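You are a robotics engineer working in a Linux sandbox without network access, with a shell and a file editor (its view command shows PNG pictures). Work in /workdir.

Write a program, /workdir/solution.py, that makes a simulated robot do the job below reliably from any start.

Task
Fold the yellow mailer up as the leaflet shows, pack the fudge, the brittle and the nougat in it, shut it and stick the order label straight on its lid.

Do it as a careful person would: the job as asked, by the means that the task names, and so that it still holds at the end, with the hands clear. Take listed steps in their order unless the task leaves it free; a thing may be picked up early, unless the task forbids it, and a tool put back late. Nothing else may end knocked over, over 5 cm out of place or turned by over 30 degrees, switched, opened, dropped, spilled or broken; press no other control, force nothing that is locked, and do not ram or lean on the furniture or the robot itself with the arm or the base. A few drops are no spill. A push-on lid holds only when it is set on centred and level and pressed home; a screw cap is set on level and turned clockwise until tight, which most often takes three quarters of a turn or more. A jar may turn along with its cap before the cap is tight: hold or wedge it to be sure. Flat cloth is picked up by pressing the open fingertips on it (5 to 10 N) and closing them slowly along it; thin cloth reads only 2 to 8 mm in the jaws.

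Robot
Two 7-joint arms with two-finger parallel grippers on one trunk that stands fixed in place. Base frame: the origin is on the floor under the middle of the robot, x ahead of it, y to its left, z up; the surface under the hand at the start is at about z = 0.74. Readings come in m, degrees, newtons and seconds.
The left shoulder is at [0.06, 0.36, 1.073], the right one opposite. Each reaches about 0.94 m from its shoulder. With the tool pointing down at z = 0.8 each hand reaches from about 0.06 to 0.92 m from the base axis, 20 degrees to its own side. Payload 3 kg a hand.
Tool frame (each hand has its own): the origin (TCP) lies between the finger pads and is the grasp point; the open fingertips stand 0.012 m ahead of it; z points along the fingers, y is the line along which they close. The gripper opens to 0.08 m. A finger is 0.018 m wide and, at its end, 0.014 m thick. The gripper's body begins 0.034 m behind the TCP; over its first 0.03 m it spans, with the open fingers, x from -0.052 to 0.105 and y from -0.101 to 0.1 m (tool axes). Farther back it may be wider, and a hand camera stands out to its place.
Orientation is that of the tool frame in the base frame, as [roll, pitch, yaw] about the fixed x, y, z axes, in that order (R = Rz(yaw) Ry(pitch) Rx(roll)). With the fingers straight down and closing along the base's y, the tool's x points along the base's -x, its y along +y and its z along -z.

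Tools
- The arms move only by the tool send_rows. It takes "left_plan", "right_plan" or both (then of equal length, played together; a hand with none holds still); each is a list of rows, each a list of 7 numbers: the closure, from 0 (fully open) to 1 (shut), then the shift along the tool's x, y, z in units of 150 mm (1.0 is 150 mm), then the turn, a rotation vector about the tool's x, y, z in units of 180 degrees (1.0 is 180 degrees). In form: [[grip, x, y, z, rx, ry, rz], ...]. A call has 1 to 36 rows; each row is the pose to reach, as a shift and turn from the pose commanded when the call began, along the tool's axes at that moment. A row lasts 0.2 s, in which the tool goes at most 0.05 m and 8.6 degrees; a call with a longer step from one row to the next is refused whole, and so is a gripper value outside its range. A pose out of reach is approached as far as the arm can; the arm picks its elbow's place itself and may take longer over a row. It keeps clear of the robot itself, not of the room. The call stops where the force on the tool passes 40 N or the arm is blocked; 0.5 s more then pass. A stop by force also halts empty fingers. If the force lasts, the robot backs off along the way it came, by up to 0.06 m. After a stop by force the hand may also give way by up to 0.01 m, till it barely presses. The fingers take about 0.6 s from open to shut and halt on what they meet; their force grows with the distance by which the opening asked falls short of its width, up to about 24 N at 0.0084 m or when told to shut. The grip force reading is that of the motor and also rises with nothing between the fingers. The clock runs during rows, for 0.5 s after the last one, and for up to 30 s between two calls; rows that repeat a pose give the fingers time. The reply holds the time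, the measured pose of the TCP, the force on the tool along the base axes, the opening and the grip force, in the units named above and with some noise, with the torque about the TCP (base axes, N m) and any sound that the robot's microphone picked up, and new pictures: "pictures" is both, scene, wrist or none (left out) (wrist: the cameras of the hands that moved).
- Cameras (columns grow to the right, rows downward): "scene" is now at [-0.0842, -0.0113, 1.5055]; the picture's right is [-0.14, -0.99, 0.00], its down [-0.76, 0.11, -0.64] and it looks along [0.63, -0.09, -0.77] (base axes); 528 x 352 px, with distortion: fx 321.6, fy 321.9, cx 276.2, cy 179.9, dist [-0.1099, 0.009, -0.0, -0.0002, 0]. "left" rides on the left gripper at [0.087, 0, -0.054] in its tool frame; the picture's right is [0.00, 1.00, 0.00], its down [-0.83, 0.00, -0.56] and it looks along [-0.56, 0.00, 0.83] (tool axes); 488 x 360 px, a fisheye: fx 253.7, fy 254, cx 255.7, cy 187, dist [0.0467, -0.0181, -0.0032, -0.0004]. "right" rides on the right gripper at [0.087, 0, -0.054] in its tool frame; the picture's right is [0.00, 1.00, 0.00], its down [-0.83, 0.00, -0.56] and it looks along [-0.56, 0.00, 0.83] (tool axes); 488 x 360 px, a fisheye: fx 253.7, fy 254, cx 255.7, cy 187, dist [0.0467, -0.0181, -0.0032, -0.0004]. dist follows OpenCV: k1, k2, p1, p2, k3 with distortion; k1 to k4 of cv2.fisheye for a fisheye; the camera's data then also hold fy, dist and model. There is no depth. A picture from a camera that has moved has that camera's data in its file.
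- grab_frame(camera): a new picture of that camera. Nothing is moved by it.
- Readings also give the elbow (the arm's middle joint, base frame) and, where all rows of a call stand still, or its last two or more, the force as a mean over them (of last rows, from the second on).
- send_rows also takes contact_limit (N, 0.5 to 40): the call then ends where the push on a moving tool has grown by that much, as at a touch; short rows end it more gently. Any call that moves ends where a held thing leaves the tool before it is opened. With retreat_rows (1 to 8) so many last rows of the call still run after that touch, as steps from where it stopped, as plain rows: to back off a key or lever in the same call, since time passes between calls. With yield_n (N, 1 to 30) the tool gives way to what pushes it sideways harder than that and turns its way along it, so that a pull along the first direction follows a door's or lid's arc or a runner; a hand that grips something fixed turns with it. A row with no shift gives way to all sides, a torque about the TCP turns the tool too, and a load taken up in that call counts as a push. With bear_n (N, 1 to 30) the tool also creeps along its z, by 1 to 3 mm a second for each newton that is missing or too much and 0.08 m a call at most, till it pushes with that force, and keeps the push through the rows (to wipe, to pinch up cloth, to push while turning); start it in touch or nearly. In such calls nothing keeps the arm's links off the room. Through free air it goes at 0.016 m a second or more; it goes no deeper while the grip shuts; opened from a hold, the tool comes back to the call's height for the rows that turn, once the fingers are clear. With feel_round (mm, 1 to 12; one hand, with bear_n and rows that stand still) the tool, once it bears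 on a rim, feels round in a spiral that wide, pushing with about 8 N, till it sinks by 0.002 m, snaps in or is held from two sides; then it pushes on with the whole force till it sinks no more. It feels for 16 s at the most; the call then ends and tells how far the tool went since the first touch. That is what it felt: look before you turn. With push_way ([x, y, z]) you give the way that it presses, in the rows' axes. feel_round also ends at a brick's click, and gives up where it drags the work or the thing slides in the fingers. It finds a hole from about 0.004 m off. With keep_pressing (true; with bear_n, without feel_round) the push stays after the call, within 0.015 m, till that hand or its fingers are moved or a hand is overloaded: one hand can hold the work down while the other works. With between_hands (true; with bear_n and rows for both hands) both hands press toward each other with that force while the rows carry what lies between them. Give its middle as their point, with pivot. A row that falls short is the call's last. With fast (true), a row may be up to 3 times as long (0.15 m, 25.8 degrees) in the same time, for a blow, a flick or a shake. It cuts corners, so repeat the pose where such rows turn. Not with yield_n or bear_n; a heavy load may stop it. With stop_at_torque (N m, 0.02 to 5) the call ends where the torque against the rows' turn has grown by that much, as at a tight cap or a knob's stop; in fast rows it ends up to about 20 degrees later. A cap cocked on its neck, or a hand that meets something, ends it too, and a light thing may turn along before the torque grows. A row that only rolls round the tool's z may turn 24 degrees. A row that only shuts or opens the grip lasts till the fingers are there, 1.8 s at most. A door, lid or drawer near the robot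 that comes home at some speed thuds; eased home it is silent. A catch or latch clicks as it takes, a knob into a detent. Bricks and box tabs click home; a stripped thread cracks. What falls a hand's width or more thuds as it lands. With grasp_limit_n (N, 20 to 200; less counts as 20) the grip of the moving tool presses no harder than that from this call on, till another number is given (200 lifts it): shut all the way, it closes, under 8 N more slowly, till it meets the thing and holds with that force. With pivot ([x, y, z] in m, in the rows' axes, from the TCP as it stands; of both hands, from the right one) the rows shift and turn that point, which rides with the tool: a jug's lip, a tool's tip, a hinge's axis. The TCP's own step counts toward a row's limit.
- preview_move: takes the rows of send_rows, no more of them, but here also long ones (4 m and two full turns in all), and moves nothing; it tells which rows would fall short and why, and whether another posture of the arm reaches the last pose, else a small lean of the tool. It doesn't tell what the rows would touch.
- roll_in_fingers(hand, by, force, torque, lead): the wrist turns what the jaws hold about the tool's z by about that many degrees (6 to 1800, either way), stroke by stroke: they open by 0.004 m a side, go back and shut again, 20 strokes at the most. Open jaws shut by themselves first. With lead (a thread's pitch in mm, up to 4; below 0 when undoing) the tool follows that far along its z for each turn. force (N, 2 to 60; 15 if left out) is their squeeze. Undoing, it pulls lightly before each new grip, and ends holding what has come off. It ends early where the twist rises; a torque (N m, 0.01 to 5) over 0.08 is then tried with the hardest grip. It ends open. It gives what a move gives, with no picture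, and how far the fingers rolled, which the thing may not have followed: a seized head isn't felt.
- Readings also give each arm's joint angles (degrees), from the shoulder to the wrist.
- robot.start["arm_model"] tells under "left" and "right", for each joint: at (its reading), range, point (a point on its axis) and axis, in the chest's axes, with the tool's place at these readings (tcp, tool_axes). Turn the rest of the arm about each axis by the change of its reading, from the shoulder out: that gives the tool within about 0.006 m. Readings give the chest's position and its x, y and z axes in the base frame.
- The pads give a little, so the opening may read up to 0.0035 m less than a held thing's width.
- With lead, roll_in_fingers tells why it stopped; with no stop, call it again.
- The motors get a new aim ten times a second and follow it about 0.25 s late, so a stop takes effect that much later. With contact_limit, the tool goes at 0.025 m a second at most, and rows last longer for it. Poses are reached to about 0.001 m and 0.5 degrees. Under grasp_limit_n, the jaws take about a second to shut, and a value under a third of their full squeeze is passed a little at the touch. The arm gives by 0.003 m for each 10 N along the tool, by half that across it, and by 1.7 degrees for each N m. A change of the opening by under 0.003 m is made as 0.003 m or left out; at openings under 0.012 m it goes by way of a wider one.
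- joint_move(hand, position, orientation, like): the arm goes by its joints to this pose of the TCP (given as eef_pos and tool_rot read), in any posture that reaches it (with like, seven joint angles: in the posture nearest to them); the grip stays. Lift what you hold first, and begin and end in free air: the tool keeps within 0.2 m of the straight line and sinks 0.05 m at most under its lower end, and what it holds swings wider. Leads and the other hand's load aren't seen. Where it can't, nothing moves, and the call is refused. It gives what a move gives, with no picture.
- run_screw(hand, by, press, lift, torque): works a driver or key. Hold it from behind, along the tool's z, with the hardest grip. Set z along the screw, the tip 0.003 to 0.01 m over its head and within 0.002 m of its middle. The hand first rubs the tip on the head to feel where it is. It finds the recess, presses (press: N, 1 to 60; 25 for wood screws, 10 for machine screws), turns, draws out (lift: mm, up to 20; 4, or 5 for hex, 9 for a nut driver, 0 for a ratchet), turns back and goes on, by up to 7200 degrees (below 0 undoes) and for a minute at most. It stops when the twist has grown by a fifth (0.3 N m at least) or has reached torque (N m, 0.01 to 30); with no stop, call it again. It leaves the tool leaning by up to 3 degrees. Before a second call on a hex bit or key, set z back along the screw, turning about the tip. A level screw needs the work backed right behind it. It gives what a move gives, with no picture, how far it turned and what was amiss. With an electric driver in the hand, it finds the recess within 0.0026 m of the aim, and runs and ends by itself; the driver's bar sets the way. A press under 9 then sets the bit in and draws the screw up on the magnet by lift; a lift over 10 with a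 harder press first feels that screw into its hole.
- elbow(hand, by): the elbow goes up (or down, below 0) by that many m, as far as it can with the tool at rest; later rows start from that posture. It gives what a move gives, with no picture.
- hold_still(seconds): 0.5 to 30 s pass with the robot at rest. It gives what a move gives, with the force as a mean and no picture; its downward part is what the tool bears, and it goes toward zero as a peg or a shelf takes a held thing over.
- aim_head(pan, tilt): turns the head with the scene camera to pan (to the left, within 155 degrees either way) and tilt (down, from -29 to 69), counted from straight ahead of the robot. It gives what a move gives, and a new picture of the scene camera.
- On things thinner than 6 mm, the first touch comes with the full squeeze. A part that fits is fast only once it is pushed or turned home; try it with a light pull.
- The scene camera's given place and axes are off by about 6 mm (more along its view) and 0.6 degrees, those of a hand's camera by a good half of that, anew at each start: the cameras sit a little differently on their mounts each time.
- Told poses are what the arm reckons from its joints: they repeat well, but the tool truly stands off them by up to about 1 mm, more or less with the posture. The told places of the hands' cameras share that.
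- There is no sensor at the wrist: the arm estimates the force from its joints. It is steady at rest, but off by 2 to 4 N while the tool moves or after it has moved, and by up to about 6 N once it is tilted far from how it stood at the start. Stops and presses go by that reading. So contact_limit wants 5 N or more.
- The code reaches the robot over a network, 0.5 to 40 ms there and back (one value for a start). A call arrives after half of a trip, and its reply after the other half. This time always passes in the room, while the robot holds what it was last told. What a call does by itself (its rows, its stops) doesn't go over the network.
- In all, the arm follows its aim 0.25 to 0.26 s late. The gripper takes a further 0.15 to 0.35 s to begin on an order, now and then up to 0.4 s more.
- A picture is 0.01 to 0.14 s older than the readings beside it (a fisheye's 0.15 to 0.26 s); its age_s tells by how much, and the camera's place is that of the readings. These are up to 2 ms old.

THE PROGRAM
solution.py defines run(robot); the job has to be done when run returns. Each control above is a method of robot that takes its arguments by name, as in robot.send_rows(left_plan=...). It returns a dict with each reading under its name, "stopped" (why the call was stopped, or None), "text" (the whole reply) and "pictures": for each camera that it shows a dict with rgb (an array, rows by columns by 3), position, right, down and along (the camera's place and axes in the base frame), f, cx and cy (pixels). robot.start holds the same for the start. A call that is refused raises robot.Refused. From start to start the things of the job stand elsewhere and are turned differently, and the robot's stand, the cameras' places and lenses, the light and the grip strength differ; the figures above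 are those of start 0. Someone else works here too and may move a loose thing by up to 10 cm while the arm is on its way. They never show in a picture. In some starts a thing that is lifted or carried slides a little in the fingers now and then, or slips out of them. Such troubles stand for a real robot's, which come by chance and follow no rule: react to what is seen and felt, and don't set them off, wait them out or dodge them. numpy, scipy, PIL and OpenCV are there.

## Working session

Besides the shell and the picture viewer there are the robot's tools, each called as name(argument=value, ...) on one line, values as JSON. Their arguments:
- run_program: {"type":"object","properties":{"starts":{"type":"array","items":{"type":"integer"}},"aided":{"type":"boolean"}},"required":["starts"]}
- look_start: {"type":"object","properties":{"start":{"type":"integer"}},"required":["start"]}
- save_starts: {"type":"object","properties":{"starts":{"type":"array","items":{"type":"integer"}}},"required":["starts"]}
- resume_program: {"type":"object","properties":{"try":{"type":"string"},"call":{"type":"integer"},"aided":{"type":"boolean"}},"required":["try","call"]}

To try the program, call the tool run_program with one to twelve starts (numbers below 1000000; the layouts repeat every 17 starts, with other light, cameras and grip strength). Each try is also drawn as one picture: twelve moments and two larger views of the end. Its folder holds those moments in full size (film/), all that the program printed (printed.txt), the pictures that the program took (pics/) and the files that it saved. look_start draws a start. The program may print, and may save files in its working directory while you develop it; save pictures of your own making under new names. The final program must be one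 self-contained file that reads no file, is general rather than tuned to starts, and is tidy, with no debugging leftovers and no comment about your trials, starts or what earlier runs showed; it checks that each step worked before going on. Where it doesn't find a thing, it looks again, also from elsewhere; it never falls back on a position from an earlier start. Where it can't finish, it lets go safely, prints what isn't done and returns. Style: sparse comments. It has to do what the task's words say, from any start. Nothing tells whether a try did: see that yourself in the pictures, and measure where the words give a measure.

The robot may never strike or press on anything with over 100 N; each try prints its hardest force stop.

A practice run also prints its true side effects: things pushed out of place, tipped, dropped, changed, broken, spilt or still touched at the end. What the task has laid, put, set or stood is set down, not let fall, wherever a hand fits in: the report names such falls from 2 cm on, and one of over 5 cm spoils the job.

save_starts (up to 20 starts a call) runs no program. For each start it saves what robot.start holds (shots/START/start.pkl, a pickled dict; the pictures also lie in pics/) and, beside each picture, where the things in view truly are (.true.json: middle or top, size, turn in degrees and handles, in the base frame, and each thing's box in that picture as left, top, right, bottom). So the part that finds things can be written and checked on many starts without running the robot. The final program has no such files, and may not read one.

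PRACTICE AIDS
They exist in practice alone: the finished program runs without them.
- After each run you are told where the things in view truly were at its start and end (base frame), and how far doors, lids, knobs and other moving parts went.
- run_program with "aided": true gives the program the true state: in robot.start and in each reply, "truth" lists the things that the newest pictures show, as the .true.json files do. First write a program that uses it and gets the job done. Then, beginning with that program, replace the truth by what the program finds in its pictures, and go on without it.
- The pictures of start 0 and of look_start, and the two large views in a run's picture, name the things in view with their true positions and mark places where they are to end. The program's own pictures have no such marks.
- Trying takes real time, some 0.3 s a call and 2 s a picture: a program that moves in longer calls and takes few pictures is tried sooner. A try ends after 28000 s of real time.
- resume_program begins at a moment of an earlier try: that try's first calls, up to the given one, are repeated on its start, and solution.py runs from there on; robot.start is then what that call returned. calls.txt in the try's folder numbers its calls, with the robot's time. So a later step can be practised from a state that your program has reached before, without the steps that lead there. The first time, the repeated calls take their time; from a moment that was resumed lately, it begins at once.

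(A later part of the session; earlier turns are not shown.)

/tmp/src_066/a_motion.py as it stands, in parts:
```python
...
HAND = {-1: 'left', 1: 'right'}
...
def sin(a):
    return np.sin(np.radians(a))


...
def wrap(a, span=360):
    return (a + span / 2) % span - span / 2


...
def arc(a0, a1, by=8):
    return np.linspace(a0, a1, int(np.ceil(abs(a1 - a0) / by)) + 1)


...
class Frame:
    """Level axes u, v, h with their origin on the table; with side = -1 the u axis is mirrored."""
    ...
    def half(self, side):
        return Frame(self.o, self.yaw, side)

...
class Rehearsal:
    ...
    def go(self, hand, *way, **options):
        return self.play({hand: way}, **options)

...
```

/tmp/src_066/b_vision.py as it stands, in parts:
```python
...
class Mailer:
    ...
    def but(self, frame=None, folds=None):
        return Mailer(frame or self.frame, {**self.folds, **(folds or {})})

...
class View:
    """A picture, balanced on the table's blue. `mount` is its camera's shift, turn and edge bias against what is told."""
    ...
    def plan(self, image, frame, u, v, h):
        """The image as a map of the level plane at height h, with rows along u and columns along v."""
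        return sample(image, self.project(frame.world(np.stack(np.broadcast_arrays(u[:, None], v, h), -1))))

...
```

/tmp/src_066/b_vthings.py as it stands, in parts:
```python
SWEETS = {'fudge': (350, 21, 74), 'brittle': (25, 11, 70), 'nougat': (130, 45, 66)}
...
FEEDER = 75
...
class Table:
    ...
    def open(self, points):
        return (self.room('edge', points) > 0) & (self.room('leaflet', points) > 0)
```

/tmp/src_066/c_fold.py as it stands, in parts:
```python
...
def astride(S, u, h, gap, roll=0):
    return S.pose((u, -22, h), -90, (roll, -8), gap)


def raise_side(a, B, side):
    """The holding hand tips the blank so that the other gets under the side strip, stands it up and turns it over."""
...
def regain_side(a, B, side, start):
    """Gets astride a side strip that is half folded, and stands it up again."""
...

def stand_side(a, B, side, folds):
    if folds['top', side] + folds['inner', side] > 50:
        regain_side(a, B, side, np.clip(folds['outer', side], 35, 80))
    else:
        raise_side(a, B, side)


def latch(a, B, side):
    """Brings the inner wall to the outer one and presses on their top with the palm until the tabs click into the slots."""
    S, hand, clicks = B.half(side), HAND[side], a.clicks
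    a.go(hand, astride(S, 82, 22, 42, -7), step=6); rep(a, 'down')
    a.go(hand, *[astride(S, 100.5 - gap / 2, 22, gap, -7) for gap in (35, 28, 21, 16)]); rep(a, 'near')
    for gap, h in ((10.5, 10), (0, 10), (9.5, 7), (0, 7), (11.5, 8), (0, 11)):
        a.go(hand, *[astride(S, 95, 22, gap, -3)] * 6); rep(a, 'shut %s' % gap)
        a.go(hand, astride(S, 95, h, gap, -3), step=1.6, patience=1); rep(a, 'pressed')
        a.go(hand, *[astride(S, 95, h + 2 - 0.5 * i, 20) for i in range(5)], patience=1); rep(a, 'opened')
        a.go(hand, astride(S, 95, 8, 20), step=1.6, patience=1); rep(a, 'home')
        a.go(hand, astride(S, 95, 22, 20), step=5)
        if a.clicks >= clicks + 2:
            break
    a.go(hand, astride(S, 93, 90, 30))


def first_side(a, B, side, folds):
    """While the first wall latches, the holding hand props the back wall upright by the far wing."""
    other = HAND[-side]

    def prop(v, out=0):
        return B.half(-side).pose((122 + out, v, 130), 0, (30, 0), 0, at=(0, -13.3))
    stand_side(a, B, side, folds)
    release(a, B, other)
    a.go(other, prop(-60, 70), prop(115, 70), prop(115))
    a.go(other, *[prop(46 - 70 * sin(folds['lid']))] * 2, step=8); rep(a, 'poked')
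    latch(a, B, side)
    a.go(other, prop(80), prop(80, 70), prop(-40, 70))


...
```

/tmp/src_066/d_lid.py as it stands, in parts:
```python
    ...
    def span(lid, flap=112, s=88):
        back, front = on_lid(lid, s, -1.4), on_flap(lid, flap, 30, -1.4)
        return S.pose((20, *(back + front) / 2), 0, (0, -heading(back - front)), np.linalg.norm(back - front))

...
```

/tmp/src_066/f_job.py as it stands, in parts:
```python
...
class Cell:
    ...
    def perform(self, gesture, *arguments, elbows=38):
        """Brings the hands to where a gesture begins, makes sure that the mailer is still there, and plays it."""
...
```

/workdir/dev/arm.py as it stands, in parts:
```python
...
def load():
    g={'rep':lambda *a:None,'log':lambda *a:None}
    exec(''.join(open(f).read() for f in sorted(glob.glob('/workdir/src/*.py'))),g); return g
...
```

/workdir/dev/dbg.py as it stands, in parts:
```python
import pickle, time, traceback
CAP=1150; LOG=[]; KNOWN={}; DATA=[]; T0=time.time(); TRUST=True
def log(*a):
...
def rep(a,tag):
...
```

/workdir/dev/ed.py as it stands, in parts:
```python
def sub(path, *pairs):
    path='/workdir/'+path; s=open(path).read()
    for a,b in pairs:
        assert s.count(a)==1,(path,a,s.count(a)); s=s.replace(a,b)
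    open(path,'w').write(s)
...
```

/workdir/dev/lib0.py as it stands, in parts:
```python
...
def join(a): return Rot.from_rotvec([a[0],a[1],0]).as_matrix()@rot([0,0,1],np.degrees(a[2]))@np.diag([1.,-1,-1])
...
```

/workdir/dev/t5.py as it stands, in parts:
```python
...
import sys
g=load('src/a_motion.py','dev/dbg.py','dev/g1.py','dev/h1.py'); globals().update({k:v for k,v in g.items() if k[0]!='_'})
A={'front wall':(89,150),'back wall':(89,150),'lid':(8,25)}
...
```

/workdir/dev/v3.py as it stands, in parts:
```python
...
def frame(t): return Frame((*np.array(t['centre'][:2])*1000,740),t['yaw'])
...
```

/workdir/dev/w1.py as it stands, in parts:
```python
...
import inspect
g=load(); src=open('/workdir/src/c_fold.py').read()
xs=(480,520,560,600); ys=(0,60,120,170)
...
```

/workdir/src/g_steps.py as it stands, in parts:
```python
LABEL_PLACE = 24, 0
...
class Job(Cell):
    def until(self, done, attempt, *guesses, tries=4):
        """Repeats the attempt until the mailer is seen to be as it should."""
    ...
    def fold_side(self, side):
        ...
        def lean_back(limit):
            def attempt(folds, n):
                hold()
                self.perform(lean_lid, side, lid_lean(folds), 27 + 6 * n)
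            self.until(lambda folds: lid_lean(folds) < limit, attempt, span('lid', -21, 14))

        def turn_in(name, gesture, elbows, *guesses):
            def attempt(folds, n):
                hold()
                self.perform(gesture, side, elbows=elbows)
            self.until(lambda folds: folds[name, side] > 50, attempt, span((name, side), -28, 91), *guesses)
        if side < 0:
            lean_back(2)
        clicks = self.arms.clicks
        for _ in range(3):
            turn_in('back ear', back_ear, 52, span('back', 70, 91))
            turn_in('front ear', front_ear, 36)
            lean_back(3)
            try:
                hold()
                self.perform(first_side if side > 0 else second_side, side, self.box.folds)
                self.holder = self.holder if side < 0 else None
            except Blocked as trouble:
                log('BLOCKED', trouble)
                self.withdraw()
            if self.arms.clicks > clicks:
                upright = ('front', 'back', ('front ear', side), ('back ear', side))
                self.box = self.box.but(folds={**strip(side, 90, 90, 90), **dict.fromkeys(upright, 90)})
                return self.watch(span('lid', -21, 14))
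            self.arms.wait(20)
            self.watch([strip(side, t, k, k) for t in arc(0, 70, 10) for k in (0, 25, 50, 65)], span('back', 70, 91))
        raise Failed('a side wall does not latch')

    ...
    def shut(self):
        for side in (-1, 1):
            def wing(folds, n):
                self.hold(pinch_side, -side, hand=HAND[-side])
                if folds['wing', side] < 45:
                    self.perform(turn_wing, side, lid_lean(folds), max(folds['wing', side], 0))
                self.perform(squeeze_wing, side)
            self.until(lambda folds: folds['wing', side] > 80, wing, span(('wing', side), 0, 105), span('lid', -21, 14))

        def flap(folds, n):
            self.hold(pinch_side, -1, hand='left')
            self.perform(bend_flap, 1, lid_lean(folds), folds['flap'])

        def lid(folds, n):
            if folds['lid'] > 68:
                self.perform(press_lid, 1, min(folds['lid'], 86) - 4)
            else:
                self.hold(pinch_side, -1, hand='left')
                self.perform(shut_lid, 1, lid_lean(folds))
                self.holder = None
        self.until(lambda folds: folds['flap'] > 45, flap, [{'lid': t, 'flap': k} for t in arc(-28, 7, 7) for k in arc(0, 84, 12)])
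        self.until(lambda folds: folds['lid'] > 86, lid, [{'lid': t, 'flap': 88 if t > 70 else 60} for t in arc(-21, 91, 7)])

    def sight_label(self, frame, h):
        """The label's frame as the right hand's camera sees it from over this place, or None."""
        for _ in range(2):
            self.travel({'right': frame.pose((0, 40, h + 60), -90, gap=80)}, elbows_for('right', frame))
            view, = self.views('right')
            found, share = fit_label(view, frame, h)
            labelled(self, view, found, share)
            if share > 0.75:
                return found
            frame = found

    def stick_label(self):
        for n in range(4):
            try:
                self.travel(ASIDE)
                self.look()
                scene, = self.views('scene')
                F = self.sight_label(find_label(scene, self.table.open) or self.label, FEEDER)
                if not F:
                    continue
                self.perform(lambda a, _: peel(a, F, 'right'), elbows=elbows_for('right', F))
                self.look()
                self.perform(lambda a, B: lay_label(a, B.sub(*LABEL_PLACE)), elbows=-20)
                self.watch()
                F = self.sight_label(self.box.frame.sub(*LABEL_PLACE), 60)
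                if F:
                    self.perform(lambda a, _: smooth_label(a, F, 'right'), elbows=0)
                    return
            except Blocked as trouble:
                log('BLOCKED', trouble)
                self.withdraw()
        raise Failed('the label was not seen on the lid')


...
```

```bash
cd /workdir; cat > /tmp/e.py <<'EOF'
exec(open('/workdir/dev/ed.py').read())
sub('src/c_fold.py',
("""    if folds['top', side] + folds['inner', side] > 50:
        regain_side(a, B, side, np.clip(folds['outer', side], 35, 80))
    else:
        raise_side(a, B, side)

""","""    if folds['top', side] + folds['inner', side] > 50:
        regain_side(a, B, side, np.clip(folds['outer', side], 35, 80))
    else:
        raise_side(a, B, side)


def lower_inner_wall(a, B, side):
    a.go(HAND[side], astride(B.half(side), 82, 22, 42, -7), step=6); rep(a, 'down')

"""),
("""    a.go(hand, astride(S, 82, 22, 42, -7), step=6); rep(a, 'down')
    a.go(hand, *[astride(S, 100.5""","""    a.go(hand, *[astride(S, 100.5"""),
("((10.5, 10), (0, 10), (9.5, 7), (0, 7), (11.5, 8), (0, 11))","((0, 10), (10.5, 10), (0, 7), (9.5, 7), (0, 6), (11.5, 8))"),
('''"""While the first wall latches, the holding hand props the back wall upright by the far wing."""''',
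 '''"""Until the first wall has caught the back ear, the holding hand props the back wall upright by the far wing."""'''),
("""prop(46 - 70 * sin(folds['lid']))] * 2, step=8); rep(a, 'poked')
    latch(a, B, side)
    a.go(other, prop(80), prop(80, 70), prop(-40, 70))
""","""prop(51 - 70 * sin(folds['lid']))] * 2, step=8); rep(a, 'poked')
    lower_inner_wall(a, B, side)
    a.go(other, prop(100), step=15)
    latch(a, B, side)
    a.go(other, prop(100, 70), prop(-40, 70))
"""),
("""    stand_side(a, B, side, folds)
    latch(a, B, side)
""","""    stand_side(a, B, side, folds)
    lower_inner_wall(a, B, side)
    latch(a, B, side)
"""))
sub('src/g_steps.py',
("""            turn_in('back ear', back_ear, 52, span('back', 70, 91))
            turn_in('front ear', front_ear, 36)
            lean_back(3)
""","""            if self.box.folds['outer', side] < 75:
                turn_in('back ear', back_ear, 52, span('back', 70, 91))
                turn_in('front ear', front_ear, 36)
            if self.box.folds['outer', side] < 30:
                lean_back(3)
"""),
("for t in arc(0, 70, 10) for k in (0, 25, 50, 65)]","for t in arc(0, 90, 10) for k in (0, 25, 50, 65, 85)]"),
("""        self.until(lambda folds: folds['lid'] > 86, lid, [{'lid': t, 'flap': 88 if t > 70 else 60} for t in arc(-21, 91, 7)])
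""","""        self.until(lambda folds: folds['lid'] > 78, lid, [{'lid': t, 'flap': 88 if t > 70 else 60} for t in arc(-21, 91, 7)])
        self.box = self.box.but(folds=dict.fromkeys(self.box.folds, 90))
"""),
("self.perform(press_lid, 1, min(folds['lid'], 86) - 4)","self.perform(press_lid, 1, folds['lid'] - 4)"),
("def sight_label(self, frame, h):","def sight_label(self, frame, h, enough):"),
("if share > 0.75:\n                return found","if share > enough:\n                return found"),
("self.label, FEEDER)","self.label, FEEDER, 0.75)"),
("self.box.frame.sub(*LABEL_PLACE), 60)","self.box.frame.sub(*LABEL_PLACE), 60, 0.55)"),
)
sub('dev/dbg.py',("CAP=1150","CAP=1250"))
EOF
python /tmp/e.py; cat src/b_vision.py src/b_vthings.py
```

```text
def rectangle(u0, u1, v0, v1):
    return [(u0, v0), (u1, v0), (u1, v1), (u0, v1)]


def dieline():
    """Each panel of the flat mailer: the panel it hangs on, a point and the axis of its crease, its outline."""
    ear = np.array([(95, 61), (145, 61), (149, 65), (149, 99), (124, 114), (95, 115.5)])
    wing = np.array([(87, 120), (100, 123), (112, 132), (125, 150), (135, 168), (135, 207), (87, 224)])
    corner = np.array([(81, 232.7), (81, 266), (79, 274), (73, 282), (62, 285.5)])
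    notch = [(10 * cos(t), 10 * sin(t) - 117.3) for t in range(180, -1, -45)]
    panels = {'floor': (None, (0, 0), (1, 0), rectangle(-98.3, 98.3, -58.9, 58.9)),
              'front': ('floor', (0, -58.9), (-1, 0), [(-95, -58.9), (-95, -117.3), *notch, (95, -117.3), (95, -58.9)]),
              'back': ('floor', (0, 58.9), (1, 0), rectangle(-95, 95, 58.9, 118.4)),
              'lid': ('back', (0, 118.4), (1, 0), rectangle(-87, 87, 118.4, 232.7)),
              'flap': ('lid', (0, 232.7), (1, 0), [*corner, *corner[::-1] * (-1, 1)])}
    for side in (1, -1):
        for name, parent, u, shape in (
                ('front ear', 'front', 94.9, ear * (1, -1)), ('back ear', 'back', 94.9, ear), ('wing', 'lid', 87, wing),
                ('outer', 'floor', 98.3, rectangle(98.3, 157.4, -60, 60)),
                ('top', ('outer', side), 157.4, rectangle(157.4, 164.1, -56, 56)),
                ('inner', ('top', side), 164.1, [(164.1, -56), (222, -53), (222, 53), (164.1, 56)])):
            panels[name, side] = parent, (side * u, 0), (0, -side), np.array(shape) * (side, 1)
    return panels


def rim(shape, step=6):
    """Points along an outline, and the outward normal at each."""
    a = np.c_[shape, np.zeros(len(shape))]
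    b = np.roll(a, -1, 0)
    sense = np.sign(np.cross(a, b)[:, 2].sum())
    points, normals = [], []
    for p, q in zip(a, b):
        n = int(np.ceil(np.linalg.norm(q - p) / step))
        points += list(p + np.arange(n)[:, None] / n * (q - p))
        normals += [sense * np.cross(q - p, (0, 0, 1)) / np.linalg.norm(q - p)] * n
    return np.array(points), np.array(normals)


PANELS = dieline()
RIMS = {name: rim(panel[3]) for name, panel in PANELS.items()}
CARD = 2.8


class Mailer:
    """Where the mailer's floor lies and how far each crease is folded."""

    def __init__(self, frame, folds=None):
        self.frame, self.folds = frame, {**dict.fromkeys(list(PANELS)[1:], 0.), **(folds or {})}

    def but(self, frame=None, folds=None):
        return Mailer(frame or self.frame, {**self.folds, **(folds or {})})

    def faces(self):
        """Per panel its outline, the outward normals and the normal of its face, in the room."""
        placed, faces = {None: (self.frame.R, self.frame.world((0, 0, CARD / 2)))}, []
        for name, (parent, point, axis, _) in PANELS.items():
            R, origin = placed[parent]
            fold, point = turn(self.folds.get(name, 0) * np.array([*axis, 0])), np.array([*point, 0])
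            R, origin = placed[name] = R @ fold, origin + R @ (point - fold @ point)
            faces.append((RIMS[name][0] @ R.T + origin, RIMS[name][1] @ R.T, R[:, 2]))
        return faces


def sample(image, pixels, outside=0):
    x, y = (np.float32(pixels[..., i]).reshape(len(pixels), -1) for i in (0, 1))
    values = cv2.remap(image, x, y, cv2.INTER_LINEAR, borderValue=outside)
    return values.reshape(pixels.shape[:-1] + image.shape[2:])


def coolness(rgb):
    return (rgb[..., 2] - rgb[..., 0]) / (rgb.sum(2) + 30)


class View:
    """A picture, balanced on the table's blue. `mount` is its camera's shift, turn and edge bias against what is told."""

    def __init__(self, picture, mount):
        self.picture, self.mount = picture, mount
        self.place = 1000 * np.array(picture['position'])
        self.axes = np.array([picture[k] for k in ('right', 'down', 'along')]).T
        rgb = np.float32(picture['rgb'])
        cool = coolness(cv2.blur(rgb, (5, 5)))
        table = cool >= 0.7 * np.percentile(np.r_[cool[cool > 0.03], 0.1], 70)
        self.rgb = rgb * np.float32((100, 126, 160) / np.median(rgb[table], 0)) if table.mean() > 0.03 else rgb
        soft = cv2.GaussianBlur(self.rgb, (0, 0), 0.6)
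        self.hue, self.saturation, self.value = cv2.cvtColor(soft / 160, cv2.COLOR_RGB2HSV).transpose(2, 0, 1)
        self.blue = np.float32((coolness(soft) > 0.075) & (abs(self.hue - 215) < 30))
        self.yellow = np.float32((abs(self.hue - 48) < 12) & (self.saturation > 0.5) & (self.value > 0.15))
        self.yellowness = self.rgb[..., :2].min(2) - self.rgb[..., 2]

    def project(self, points):
        d = ((points - self.place) @ self.axes - self.mount[:3]) @ turn(self.mount[3:6])
        c, k = self.picture, self.picture['dist']
        radius = np.hypot(d[..., 0], d[..., 1]) + 1e-9
        t = np.minimum(np.arctan2(radius, d[..., 2]), 1.3 if c['model'] == 'fisheye' else 1.0)
        if c['model'] == 'fisheye':
            xy = d[..., :2] * (t * np.polyval([*k[3::-1], 1], t * t) / radius)[..., None]
        else:
            xy = d[..., :2] * (np.tan(t) / radius)[..., None]
            r2 = (xy * xy).sum(-1, keepdims=True)
            skew = np.array([k[3], k[2]])
            xy = xy * (np.polyval([k[4], k[1], k[0], 1], r2) + 2 * xy @ skew[:, None]) + r2 * skew
        return xy * (c['f'], c['fy']) + (c['cx'], c['cy'])

    def plan(self, image, frame, u, v, h):
        """The image as a map of the level plane at height h, with rows along u and columns along v."""
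        return sample(image, self.project(frame.world(np.stack(np.broadcast_arrays(u[:, None], v, h), -1))))

    def lit(self, faces, thickness):
        return np.vstack([p + np.sign((self.place - p[0]) @ face) * face * thickness / 2 for p, _, face in faces])

    def mask(self, faces):
        mask = np.zeros(self.blue.shape, np.uint8)
        ends = np.cumsum([len(face[0]) for face in faces])
        for outline in np.split(np.int32(self.project(self.lit(faces, CARD)) * 8), ends[:-1]):
            cv2.fillPoly(mask, [outline], 1, shift=3)
        return mask

    def match(self, faces):
        return float(((self.yellow - self.blue) * self.mask(faces)).sum())

    def edges(self, faces, thickness, reach, shade, inside, outside):
        """Which outline points show as an edge within reach pixels, where, the normals there, and how many should."""
        points, normals = self.lit(faces, thickness), np.vstack([face[1] for face in faces])
        planes = np.vstack([np.cross(n, face) for _, n, face in faces])
        at = self.project(points)
        along = self.project(points + planes) - at
        across = along[:, ::-1] * (1, -1) / (np.linalg.norm(along, axis=1, keepdims=True) + 1e-9)
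        across *= np.sign(((self.project(points + normals) - at) * across).sum(1, keepdims=True))
        bare = sample(np.float32(self.mask(faces)), at[:, None] + across[:, None] * [[2.5], [5]], 1).max(1) < 0.5
        steps = np.arange(-reach - 5, reach + 5.1, 0.5)
        lines = at[:, None] + across[:, None] * steps[:, None]
        profile, ins, outs = (sample(image, lines) for image in (shade, inside, outside))
        drop = profile[:, 8:-12] - profile[:, 12:-8]
        good = drop * (ins[:, 6:-14] > 0.5) * (np.maximum(outs[:, 15:-5], outs[:, 20:]) > 0.5)
        good *= 1 - 0.4 * abs(steps[10:-10]) / reach
        best = good.argmax(1)
        k = np.flatnonzero(bare & (good.max(1) > 12) & (best > 0) & (best < drop.shape[1] - 1))
        a, b, c = (drop[k, best[k] + i] for i in (-1, 0, 1))
        shift = steps[10 + best[k]] + np.clip(0.25 * (c - a) / np.maximum(2 * b - a - c, 1e-3), -0.5, 0.5)
        due = bare & (sample(np.maximum(inside, outside), lines[:, [len(steps) // 2 - 6, len(steps) // 2 + 6]]).min(1) > 0.5)
        return k, at[k] + across[k] * shift[:, None], across[k], due


def fit(views, faces, start, spread, thickness, images, reaches=(10, 6, 4, 3, 3)):
    """Fits the outline faces(x) to the edges in the views. Returns x, its errors and the share of edges that agree."""
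    x = np.array(start, float)
    for reach in reaches:
        now = faces(x)
        found = [view.edges(now, thickness, reach, *images(view)) for view in views]

        def misses(y):
            shape = faces(y)
            return [((view.project(view.lit(shape, thickness)[k]) - at) * across).sum(1) + view.mount[6]
                    for view, (k, at, across, _) in zip(views, found)]
        miss = np.concatenate(misses(x))
        J = np.array([(np.concatenate(misses(x + d)) - miss) / 0.01 for d in 0.01 * np.eye(len(x))]).T
        step, prior = np.zeros(len(x)), 1 / np.square(spread)
        for scale in np.geomspace(reach, reach / 5, 6):
            weights = 0.5 / (1 + np.square((miss + J @ step) / scale))
            H = J.T * weights @ J + np.diag(prior)
            step = -np.linalg.solve(H, J.T @ (weights * miss) + prior * (x - start))
        x += step
    near = sum((due[k] & (abs(m) < 1.5)).sum() for m, (k, _, _, due) in zip(misses(x), found))
    return x, np.sqrt(np.diag(np.linalg.inv(H))), near / max(sum(f[3].sum() for f in found), 40)


def card_images(view):
    return view.yellowness, view.yellow, view.blue


def slide(views, box, reach, swing):
    """The nearby place at which the mailer covers the most yellow and the least table."""
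    for step, by in ((15, 6), (5, 2), (2, 1)):
        faces = box.faces()
        points = np.vstack([np.vstack([0.9 * p[::3] + 0.1 * p.mean(0), 0.5 * (p[::8] + p.mean(0))]) for p, _, _ in faces])
        middle = points.mean(0) * (1, 1, 0)
        line = np.arange(-(reach // step), reach // step + 1) * step
        shifts = np.array([(x, y, 0) for x in line for y in line])
        angles = np.arange(-(swing // by), swing // by + 1) * by
        scores = np.array([sum(sample(view.yellow - view.blue, view.project(
            (points - middle) @ spin(a).T + middle + shifts[:, None])).sum(1) for view in views) for a in angles])
        i, j = np.unravel_index(np.argmax(scores - 0.01 * (abs(angles)[:, None] + abs(shifts).sum(1))), scores.shape)
        box = box.but(Frame(spin(angles[i]) @ (box.frame.o - middle) + middle + shifts[j], box.frame.yaw + angles[i]))
        reach, swing = step, by
    return box


def refine(views, box, loose):
    """The mailer fitted to the views with the creases in `loose` free, and the share of its edges that agree."""
    def shaped(x):
        return box.but(Frame((*x[:2], TABLE), x[2]), dict(zip(loose, x[3:])))
    start = [*box.frame.o[:2], box.frame.yaw, *(box.folds[name] for name in loose)]
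    x, _, share = fit(views, lambda x: shaped(x).faces(), start, [20, 20, 10, *loose.values()], CARD, card_images)
    return shaped(x), share


def calibrate(views, box):
    """Fits the flat mailer and all the cameras' mounts together."""
    mounts = list({id(view.mount): view.mount for view in views}.values())
    spread = [(4, 4, 4, 0.5, 0.5, 0.5, 0.3)] * len(mounts)

    def faces(x):
        for mount, values in zip(mounts, x[3:].reshape(-1, 7)):
            mount[:] = values
        return Mailer(Frame((*x[:2], TABLE), x[2])).faces()
    start = np.r_[box.frame.o[:2], box.frame.yaw, np.zeros(7 * len(mounts))]
    x, _, share = fit(views, faces, start, np.r_[30, 30, 10, np.ravel(spread)], CARD, card_images, (16, 10, 6, 4, 3, 3))
    return Mailer(Frame((*x[:2], TABLE), x[2])), share


def find_blank(view):
    x, y = np.arange(100, 1000, 5.), np.arange(-700, 700, 5.)
    blobs, count = ndimage.label(ndimage.binary_opening(view.plan(view.yellow, ROOM, x, y, CARD) > 0.5, iterations=2))
    sizes = np.bincount(blobs.ravel(), minlength=2)[1:] * 25
    if sizes.max() < 40000:
        return None
    i, j = np.mean(np.nonzero(blobs == sizes.argmax() + 1), 1)
    return slide([view], Mailer(Frame((x[0] + 5 * i, y[0] + 5 * j - 50, TABLE), 0)), 45, 180)


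def track(views, box, guesses):
    """Follows the mailer from its last known state, with a wider search if it is not found close by."""
    loose = {**dict.fromkeys(box.folds, 2), **{name: 15 for guess in guesses for name in guess[0]}}
    best = box, -1

    def choose(box):
        for guess in guesses:
            box = max((box.but(folds=folds) for folds in guess), key=lambda b: sum(view.match(b.faces()) for view in views))
        return box
    box = choose(box)
    for reach, swing in ((0, 0), (30, 6), (135, 42)):
        found = refine(views, choose(slide(views, box, reach, swing)) if reach else box, loose)
        best = max(best, found, key=lambda pair: pair[1])
        if best[1] > 0.8:
            break
    return best


SWEETS = {'fudge': (350, 21, 74), 'brittle': (25, 11, 70), 'nougat': (130, 45, 66)}
LABEL = rim(rectangle(-28, 28, -40, 40), 3)
FEEDER = 75


def spots(frame, u, v):
    return frame.world(np.stack(np.broadcast_arrays(u[:, None], v, 0), -1))


def best_match(layers, masks, allowed, near, u, v, size, angles):
    """Turns and shifts a template over the layers; masks(u, v) gives its regions and their weights for each layer."""
    line = np.arange(-(size // (u[1] - u[0])), size // (u[1] - u[0]) + 1) * (u[1] - u[0])
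    grid = np.stack(np.meshgrid(line, line, indexing='ij'), -1)
    best = 0, None
    for yaw in angles:
        kernels = [sum(w * m / m.sum() for w, m in regions) for regions in masks(*(grid @ spin(yaw)[:2, :2]).transpose(2, 0, 1))]
        score = allowed * sum(cv2.filter2D(np.float32(layer), -1, kernel) for layer, kernel in zip(layers, kernels))
        i, j = np.unravel_index(score.argmax(), score.shape)
        if score[i, j] > best[0]:
            best = score[i, j], near.sub(u[i], v[j], yaw)
    return best


def find_sweet(view, name, where, near=ROOM, reach=None):
    """A frame on the middle of the sweet with u along it, or None. `where` tells at which points it may lie."""
    u, v = (np.arange(-reach, reach, 1.5),) * 2 if reach else (np.arange(150, 1000, 3.), np.arange(-750, 850, 3.))
    colours = {k: (abs(wrap(view.hue - hue)) < width) * np.clip(5 * view.saturation - 1, 0, 1)
               for k, (hue, width, _) in SWEETS.items()}
    thing = (1 - view.blue) * (1 - view.yellow)
    layers = [view.plan(np.float32(image), near, u, v, 10) for image in (thing, 2 * colours[name] - sum(colours.values()))]
    length = SWEETS[name][2] / 2

    def masks(u, v):
        body, wide = (abs(u) < length + 2) & (abs(v) < 22), (abs(u) < length + 12) & (abs(v) < 32)
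        return [(1, body), (-0.9, wide & ~body)], [(1, body & ((abs(u) > length - 8) | (abs(v) > 12))), (-0.7, wide & ~body)]
    coloured = ndimage.uniform_filter(layers[1], int(76 / (u[1] - u[0]))) > 0.03
    score, found = best_match(layers, masks, coloured & where(spots(near, u, v)), near, u, v, 60, range(0, 180, 3 if reach else 10))
    return found if score > 0.75 else None


def paper_images(view):
    paper = np.float32((view.saturation < 0.33) & (view.value > 0.62)) * (1 - view.blue)
    return view.rgb.min(2), paper, 1 - paper


def fit_label(view, frame, h):
    """The label's frame, with v away from its barcode, and the share of its edges that agree."""
    def face(x):
        placed = Frame((*x[:2], TABLE), x[2])
        return [(placed.world(LABEL[0] + (0, 0, h)), LABEL[1] @ placed.R.T, np.array([0, 0, 1.]))]
    x, _, share = fit([view], face, [*frame.o[:2], frame.yaw], [20, 20, 15], 0, paper_images, (20, 12, 6, 4, 3))
    return Frame((*x[:2], TABLE), x[2]), share


def find_label(view, where):
    """The label's frame on its feeder, or None."""
    x, y = np.arange(150, 1000, 4.), np.arange(-850, 750, 4.)
    dark = np.float32(view.value < 0.55)
    layers = [view.plan(image, ROOM, x, y, FEEDER) for image in (paper_images(view)[1] * (1 - dark), dark, view.blue)]

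    def masks(u, v):
        paper, case = (abs(u) < 28) & (abs(v) < 40), (abs(u) < 60) & (abs(v - 43) < 59)
        around = (abs(u) < 80) & (abs(v - 33) < 90) & ~paper & ~case
        return [(1, paper)], [(1, case & ~paper), (-0.2, around)], [(0.4, around)]
    score, found = best_match(layers, masks, where(spots(ROOM, x, y)), ROOM, x, y, 132, range(0, 360, 5))
    return found if score > 1.5 else None


def largest(mask, least=0):
    blobs, _ = ndimage.label(mask)
    sizes = np.bincount(blobs.ravel(), minlength=2)[1:]
    return np.isin(blobs, 1 + np.flatnonzero(sizes >= max(least * sizes.max(), 1) if least else sizes == max(sizes.max(), 1)))


def hull(mask):
    filled = np.zeros(mask.shape, np.uint8)
    return cv2.fillConvexPoly(filled, cv2.convexHull(cv2.findNonZero(np.uint8(mask))), 1) > 0 if mask.any() else mask


class Table:
    """Maps of how far each place is from the table's edge, the leaflet and the feeder."""
    x, y = np.arange(0, 1200, 5.), np.arange(-900, 900, 5.)

    def __init__(self, view, blank):
        dark = view.value < 0.55
        blue, other = (view.plan(np.float32(image), ROOM, self.x, self.y, 0) > 0.5
                       for image in (view.blue, (1 - view.blue) * (1 - view.mask(blank.faces())) * ~dark))
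        top = hull(largest(ndimage.binary_opening(blue, iterations=2), 0.15))
        leaflet = ndimage.binary_opening(ndimage.binary_fill_holes(other & top), np.ones((13, 13)))
        leaflet = ndimage.binary_dilation(largest(leaflet), iterations=5, mask=other & top)
        self.maps = {'edge': self.distance(~top) - 12, 'leaflet': self.distance(hull(leaflet))}

    @staticmethod
    def distance(taken):
        if not taken.any():
            return np.full(taken.shape, 999, np.float32)
        return np.float32(5 * (ndimage.distance_transform_edt(~taken) - ndimage.distance_transform_edt(taken)))

    def add_feeder(self, label):
        u, v, _ = label.local(spots(ROOM, self.x, self.y)).transpose(2, 0, 1)
        self.maps['feeder'] = self.distance((abs(u) < 62) & (abs(v - 43) < 61) | (abs(u) < 30) & (abs(v) < 42))

    def room(self, kind, points):
        i, j = (np.clip(np.int32((points[..., n] - axis[0]) / 5 + 0.5), 0, len(axis) - 1) for n, axis in enumerate((self.x, self.y)))
        return self.maps[kind][i, j]

    def open(self, points):
        return (self.room('edge', points) > 0) & (self.room('leaflet', points) > 0)
```

```bash
cd /workdir; python - <<'EOF'
exec(open('/workdir/dev/ed.py').read())
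sub('src/c_fold.py',("((0, 10), (10.5, 10), (0, 7), (9.5, 7), (0, 6), (11.5, 8))","((0, 10), (0, 7), (10.5, 10), (9.5, 7), (0, 6), (11.5, 8))"))
EOF
./mk; cat > /tmp/pk.py <<'EOF'
import glob,pickle,sys
src=''.join(open('/workdir/src/'+f).read() for f in ('a_motion.py','b_vision.py','b_vthings.py'))
exec(src)
from PIL import Image
def col(view,name):
    hue,width,_=SWEETS[name]
    return np.float32((abs(wrap(view.hue - hue)) < width) * np.clip(5 * view.saturation - 1, 0, 1))
tiles=[]
for d in sorted(glob.glob('/workdir/runs/06[3-6]_start*')):
    n=0
    for f in sorted(glob.glob(d+'/look*.pkl')):
        D=pickle.load(open(f,'rb'))
        if D['kind']=='packed': n+=1
        if D['kind'] not in('packed','look'): continue
        t=D['known'].get('yellow mailer'); B=Frame((t['centre'][0]*1000,t['centre'][1]*1000,740),t['yaw'])
        if D['kind']=='look' and (D['prior'][2]['outer',-1]<80 or D['prior'][2]['lid']>50 or D['prior'][2]['wing',-1]>50): continue
        out=[]
        for p,m in D['views']:
            v=View(p,m)
            out.append([int(4*v.plan(col(v,k),B,np.arange(-84,85,2.),np.arange(-50,51,2.),15).sum()) for k in SWEETS])
            if D['kind']=='packed' and len(tiles)<12: tiles.append(p['rgb'])
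        print(d[-11:],f[-7:-4],D['kind'],n,out)
W=np.vstack([np.hstack(tiles[i:i+3]) for i in range(0,12,3)])
Image.fromarray(W).save('/workdir/v/a.png')
EOF
python /tmp/pk.py
```

```text
/066_start1 033 look 0 [[0, 0, 0], [0, 135, 0], [0, 0, 0]]
/066_start1 034 look 0 [[0, 0, 0], [0, 0, 0], [0, 40, 0]]
/066_start1 035 look 0 [[0, 3, 0], [0, 8, 0]]
/066_start1 036 look 0 [[0, 0, 0], [0, 6, 0], [0, 53, 0]]
/066_start1 037 look 0 [[0, 0, 0], [0, 15, 0], [0, 44, 0]]
/066_start1 039 packed 1 [[696, 1212, 0]]
/066_start1 040 look 1 [[0, 1625, 0], [658, 1252, 0], [10, 1521, 0]]
/066_start1 042 packed 2 [[649, 3035, 0]]
/066_start1 043 look 2 [[0, 2666, 0], [662, 3006, 0], [73, 4861, 0]]
/066_start1 045 packed 3 [[717, 2610, 993]]
/066_start1 046 look 3 [[0, 1600, 365], [29, 1831, 430]]
/066_start1 047 look 3 [[25, 1296, 66], [161, 3235, 292], [0, 0, 0]]
066_start13 034 look 0 [[0, 57, 0], [0, 114, 0], [0, 0, 0]]
066_start13 035 look 0 [[0, 0, 0], [0, 0, 0], [0, 41, 0]]
066_start13 036 look 0 [[0, 0, 0], [0, 18, 0]]
066_start13 037 look 0 [[0, 0, 0], [0, 1, 0], [0, 47, 0]]
066_start13 038 look 0 [[0, 0, 0], [0, 2, 0], [0, 68, 0]]
066_start13 040 packed 1 [[541, 960, 0]]
066_start13 041 look 1 [[7, 1114, 0], [493, 1009, 0], [29, 1370, 0]]
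066_start13 043 packed 2 [[547, 2804, 0]]
066_start13 044 look 2 [[0, 2494, 0], [508, 3018, 0], [127, 5047, 0]]
066_start13 046 look 2 [[0, 2513, 0], [631, 3727, 0], [145, 4544, 0]]
066_start13 048 packed 3 [[499, 2691, 1049]]
066_start13 049 look 3 [[0, 1971, 258], [34, 1779, 406]]
066_start13 050 look 3 [[0, 1161, 32], [66, 3390, 313], [0, 0, 0]]
066_start15 027 look 0 [[0, 29, 0], [0, 402, 0], [0, 0, 0]]
066_start15 028 look 0 [[0, 0, 0], [0, 37, 0], [0, 46, 0]]
066_start15 029 look 0 [[0, 0, 0], [0, 16, 0], [0, 74, 0]]
066_start15 031 packed 1 [[631, 1040, 0]]
066_start15 032 look 1 [[0, 1549, 0], [611, 1016, 0], [128, 1477, 0]]
066_start15 034 packed 2 [[512, 2920, 0]]
066_start15 035 look 2 [[0, 3293, 0], [561, 2864, 0], [195, 4875, 0]]
066_start15 037 packed 3 [[636, 2637, 1106]]
066_start15 038 look 3 [[0, 2257, 274], [115, 1781, 566]]
066_start15 039 look 3 [[0, 1320, 38], [169, 3502, 325], [0, 0, 0]]
066_start16 033 look 0 [[0, 61, 0], [0, 41, 0], [0, 106, 0]]
066_start16 034 look 0 [[0, 0, 0], [0, 0, 0], [0, 0, 0]]
066_start16 035 look 0 [[0, 69, 0], [0, 26, 0]]
066_start16 036 look 0 [[0, 0, 0], [0, 0, 0], [0, 0, 0]]
066_start16 037 look 0 [[0, 0, 0], [0, 0, 0], [0, 3, 0]]
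066_start16 039 packed 1 [[765, 940, 0]]
066_start16 040 look 1 [[0, 1708, 0], [741, 1020, 0], [126, 1116, 0]]
066_start16 042 packed 2 [[733, 3097, 0]]
066_start16 043 look 2 [[0, 3626, 0], [713, 3060, 0], [157, 5023, 0]]
066_start16 045 packed 3 [[806, 2546, 1211]]
066_start16 046 look 3 [[0, 2453, 350], [162, 1777, 640]]
066_start16 047 look 3 [[7, 1305, 86], [10, 3816, 635], [0, 0, 0]]
/066_start8 033 look 0 [[0, 48, 0], [0, 428, 0], [0, 0, 0]]
/066_start8 034 look 0 [[0, 0, 0], [0, 12, 0], [0, 13, 0]]
/066_start8 035 look 0 [[0, 3, 0], [0, 12, 0]]
/066_start8 036 look 0 [[0, 0, 0], [0, 19, 0], [0, 14, 0]]
/066_start8 037 look 0 [[0, 0, 0], [0, 32, 0], [0, 21, 0]]
/066_start8 039 packed 1 [[576, 979, 0]]
/066_start8 040 look 1 [[0, 1659, 0], [586, 968, 0], [5, 826, 0]]
/066_start8 042 packed 2 [[656, 2795, 0]]
/066_start8 043 look 2 [[0, 3021, 0], [610, 2703, 0], [19, 4510, 0]]
/066_start8 045 packed 3 [[586, 2672, 1122]]
/066_start8 046 look 3 [[8, 1556, 329], [23, 1765, 449]]
/066_start8 047 look 3 [[0, 1333, 33], [244, 4083, 478], [0, 0, 0]]
```

View /workdir/v/a.png

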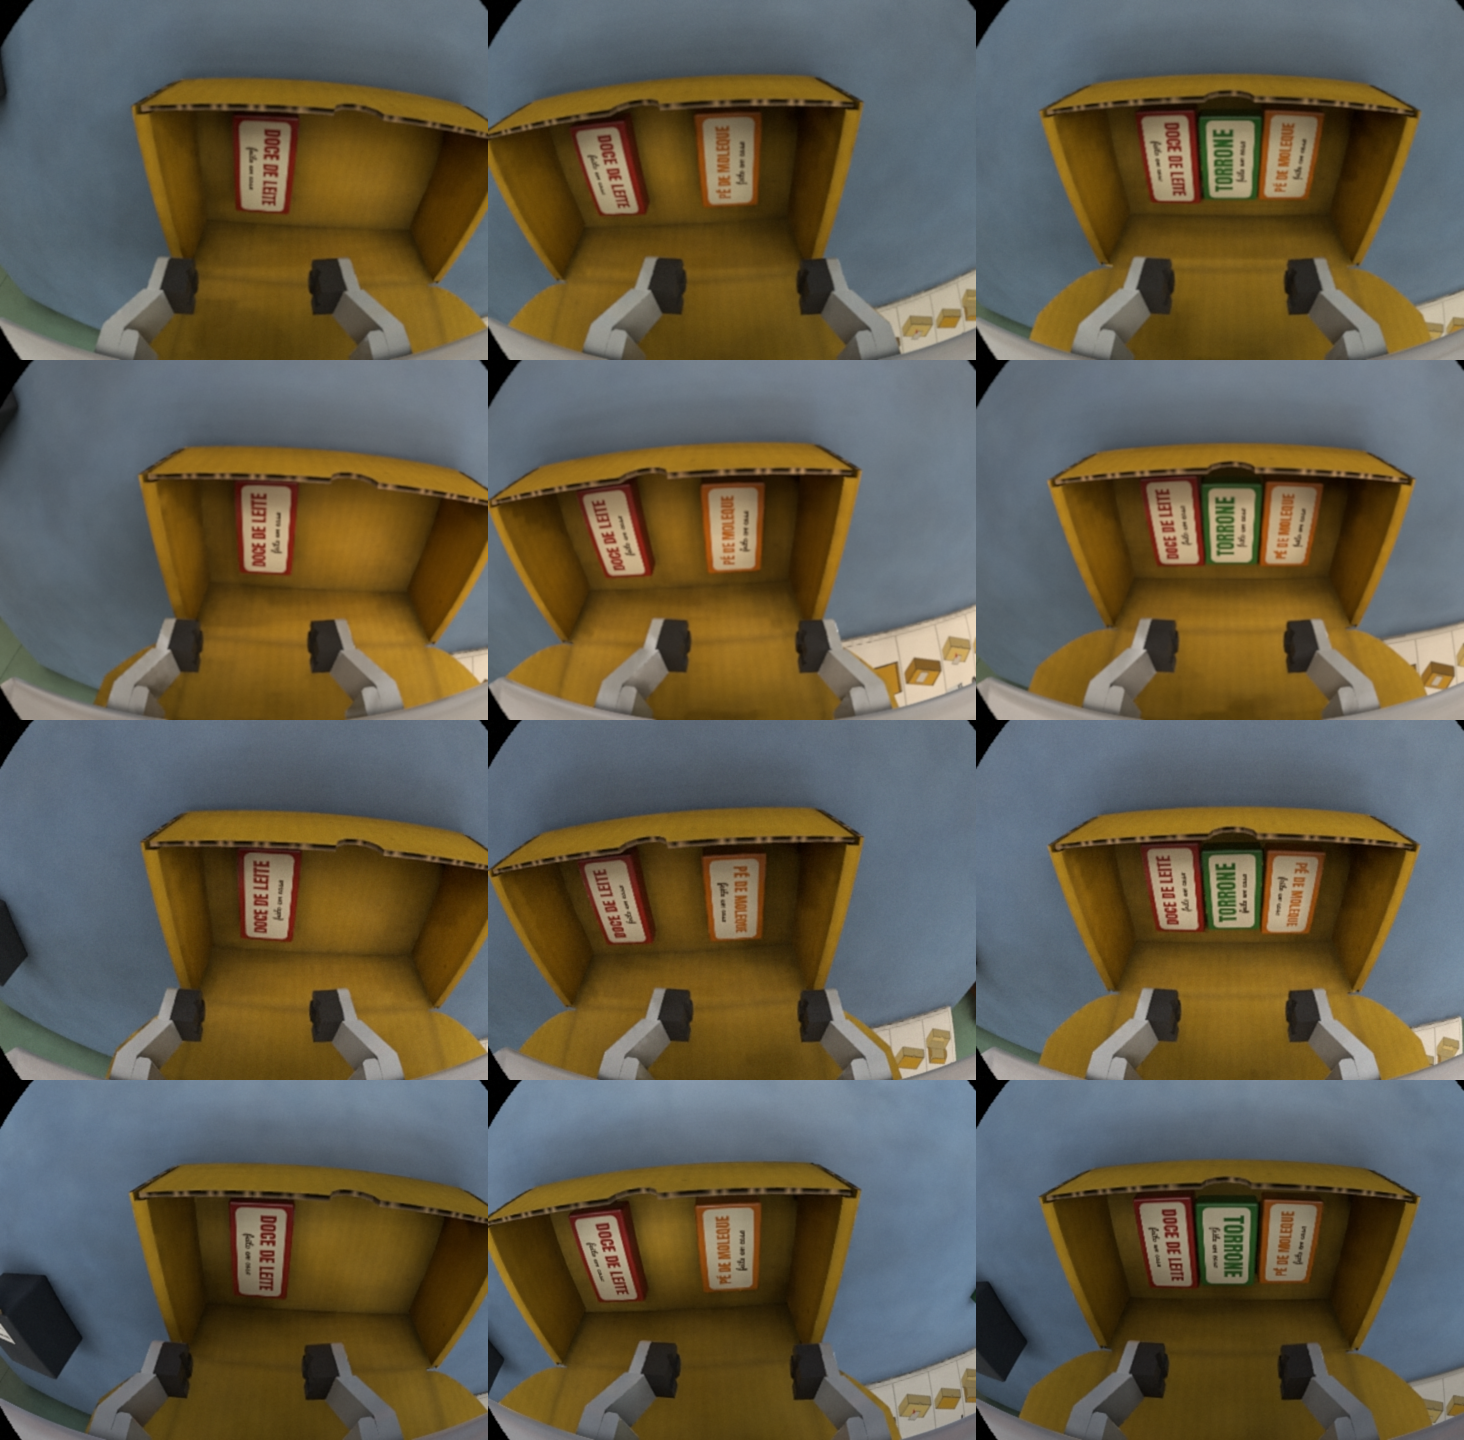

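```bash
cd /workdir; cat > /tmp/pk.py <<'EOF'
import glob,pickle,sys
src=''.join(open('/workdir/src/'+f).read() for f in ('a_motion.py','b_vision.py','b_vthings.py'))
exec(src)
from PIL import Image
tiles=[]
for d in sorted(glob.glob('/workdir/runs/06[1-6]_start*')):
    n=0
    for f in sorted(glob.glob(d+'/look*.pkl')):
        D=pickle.load(open(f,'rb'))
        if D['kind']!='packed': continue
        n+=1
        t=D['known'].get('yellow mailer'); B=Frame((t['centre'][0]*1000,t['centre'][1]*1000,740),t['yaw'])
        p,m=D['views'][0]; v=View(p,m)
        u_,v_=np.arange(-90,91,2.),np.arange(-44,55,2.)
        a=v.plan(1-v.yellow,B,u_,v_,20)
        w=np.float32((v.saturation<0.6)|(abs(wrap(v.hue-43))>19))
        b=v.plan(w,B,u_,v_,20)
        s=v.plan(v.saturation,B,u_,v_,20); h=v.plan(v.hue,B,u_,v_,20)
        print(d[-11:],n,int(4*a.sum()),int(4*b.sum()),np.percentile(s[:10],[2,50]).round(2),np.percentile(h[:10],[2,50,98]).round())
        tiles.append(np.hstack([a,b]))
W=np.vstack([np.hstack(tiles[i:i+3]) for i in range(0,15,3)])
Image.fromarray(np.uint8(W*255)).resize((W.shape[1]*2,W.shape[0]*2)).save('/workdir/v/a.png')
EOF
python /tmp/pk.py
```

```text
/066_start1 1 3796 3291 [0.72 0.95] [27. 39. 43.]
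/066_start1 2 6935 5546 [0.77 0.85] [24. 43. 44.]
/066_start1 3 9407 7870 [0.78 0.88] [22. 41. 44.]
066_start13 1 3740 3360 [0.4  0.94] [34. 39. 44.]
066_start13 2 7038 5591 [0.37 0.83] [32. 42. 44.]
066_start13 3 9752 8221 [0.36 0.87] [26. 41. 44.]
066_start15 1 3804 3521 [0.42 0.91] [29. 40. 44.]
066_start15 2 7122 5642 [0.47 0.84] [26. 43. 45.]
066_start15 3 9836 8432 [0.41 0.85] [25. 41. 44.]
066_start16 1 3695 3217 [0.73 0.95] [31. 38. 44.]
066_start16 2 6684 5227 [0.76 0.85] [33. 41. 44.]
066_start16 3 9557 7700 [0.79 0.88] [30. 39. 44.]
/066_start8 1 3707 3273 [0.51 0.93] [29. 40. 44.]
/066_start8 2 6833 5424 [0.7  0.82] [32. 42. 44.]
/066_start8 3 9430 7882 [0.72 0.87] [27. 40. 44.]
```

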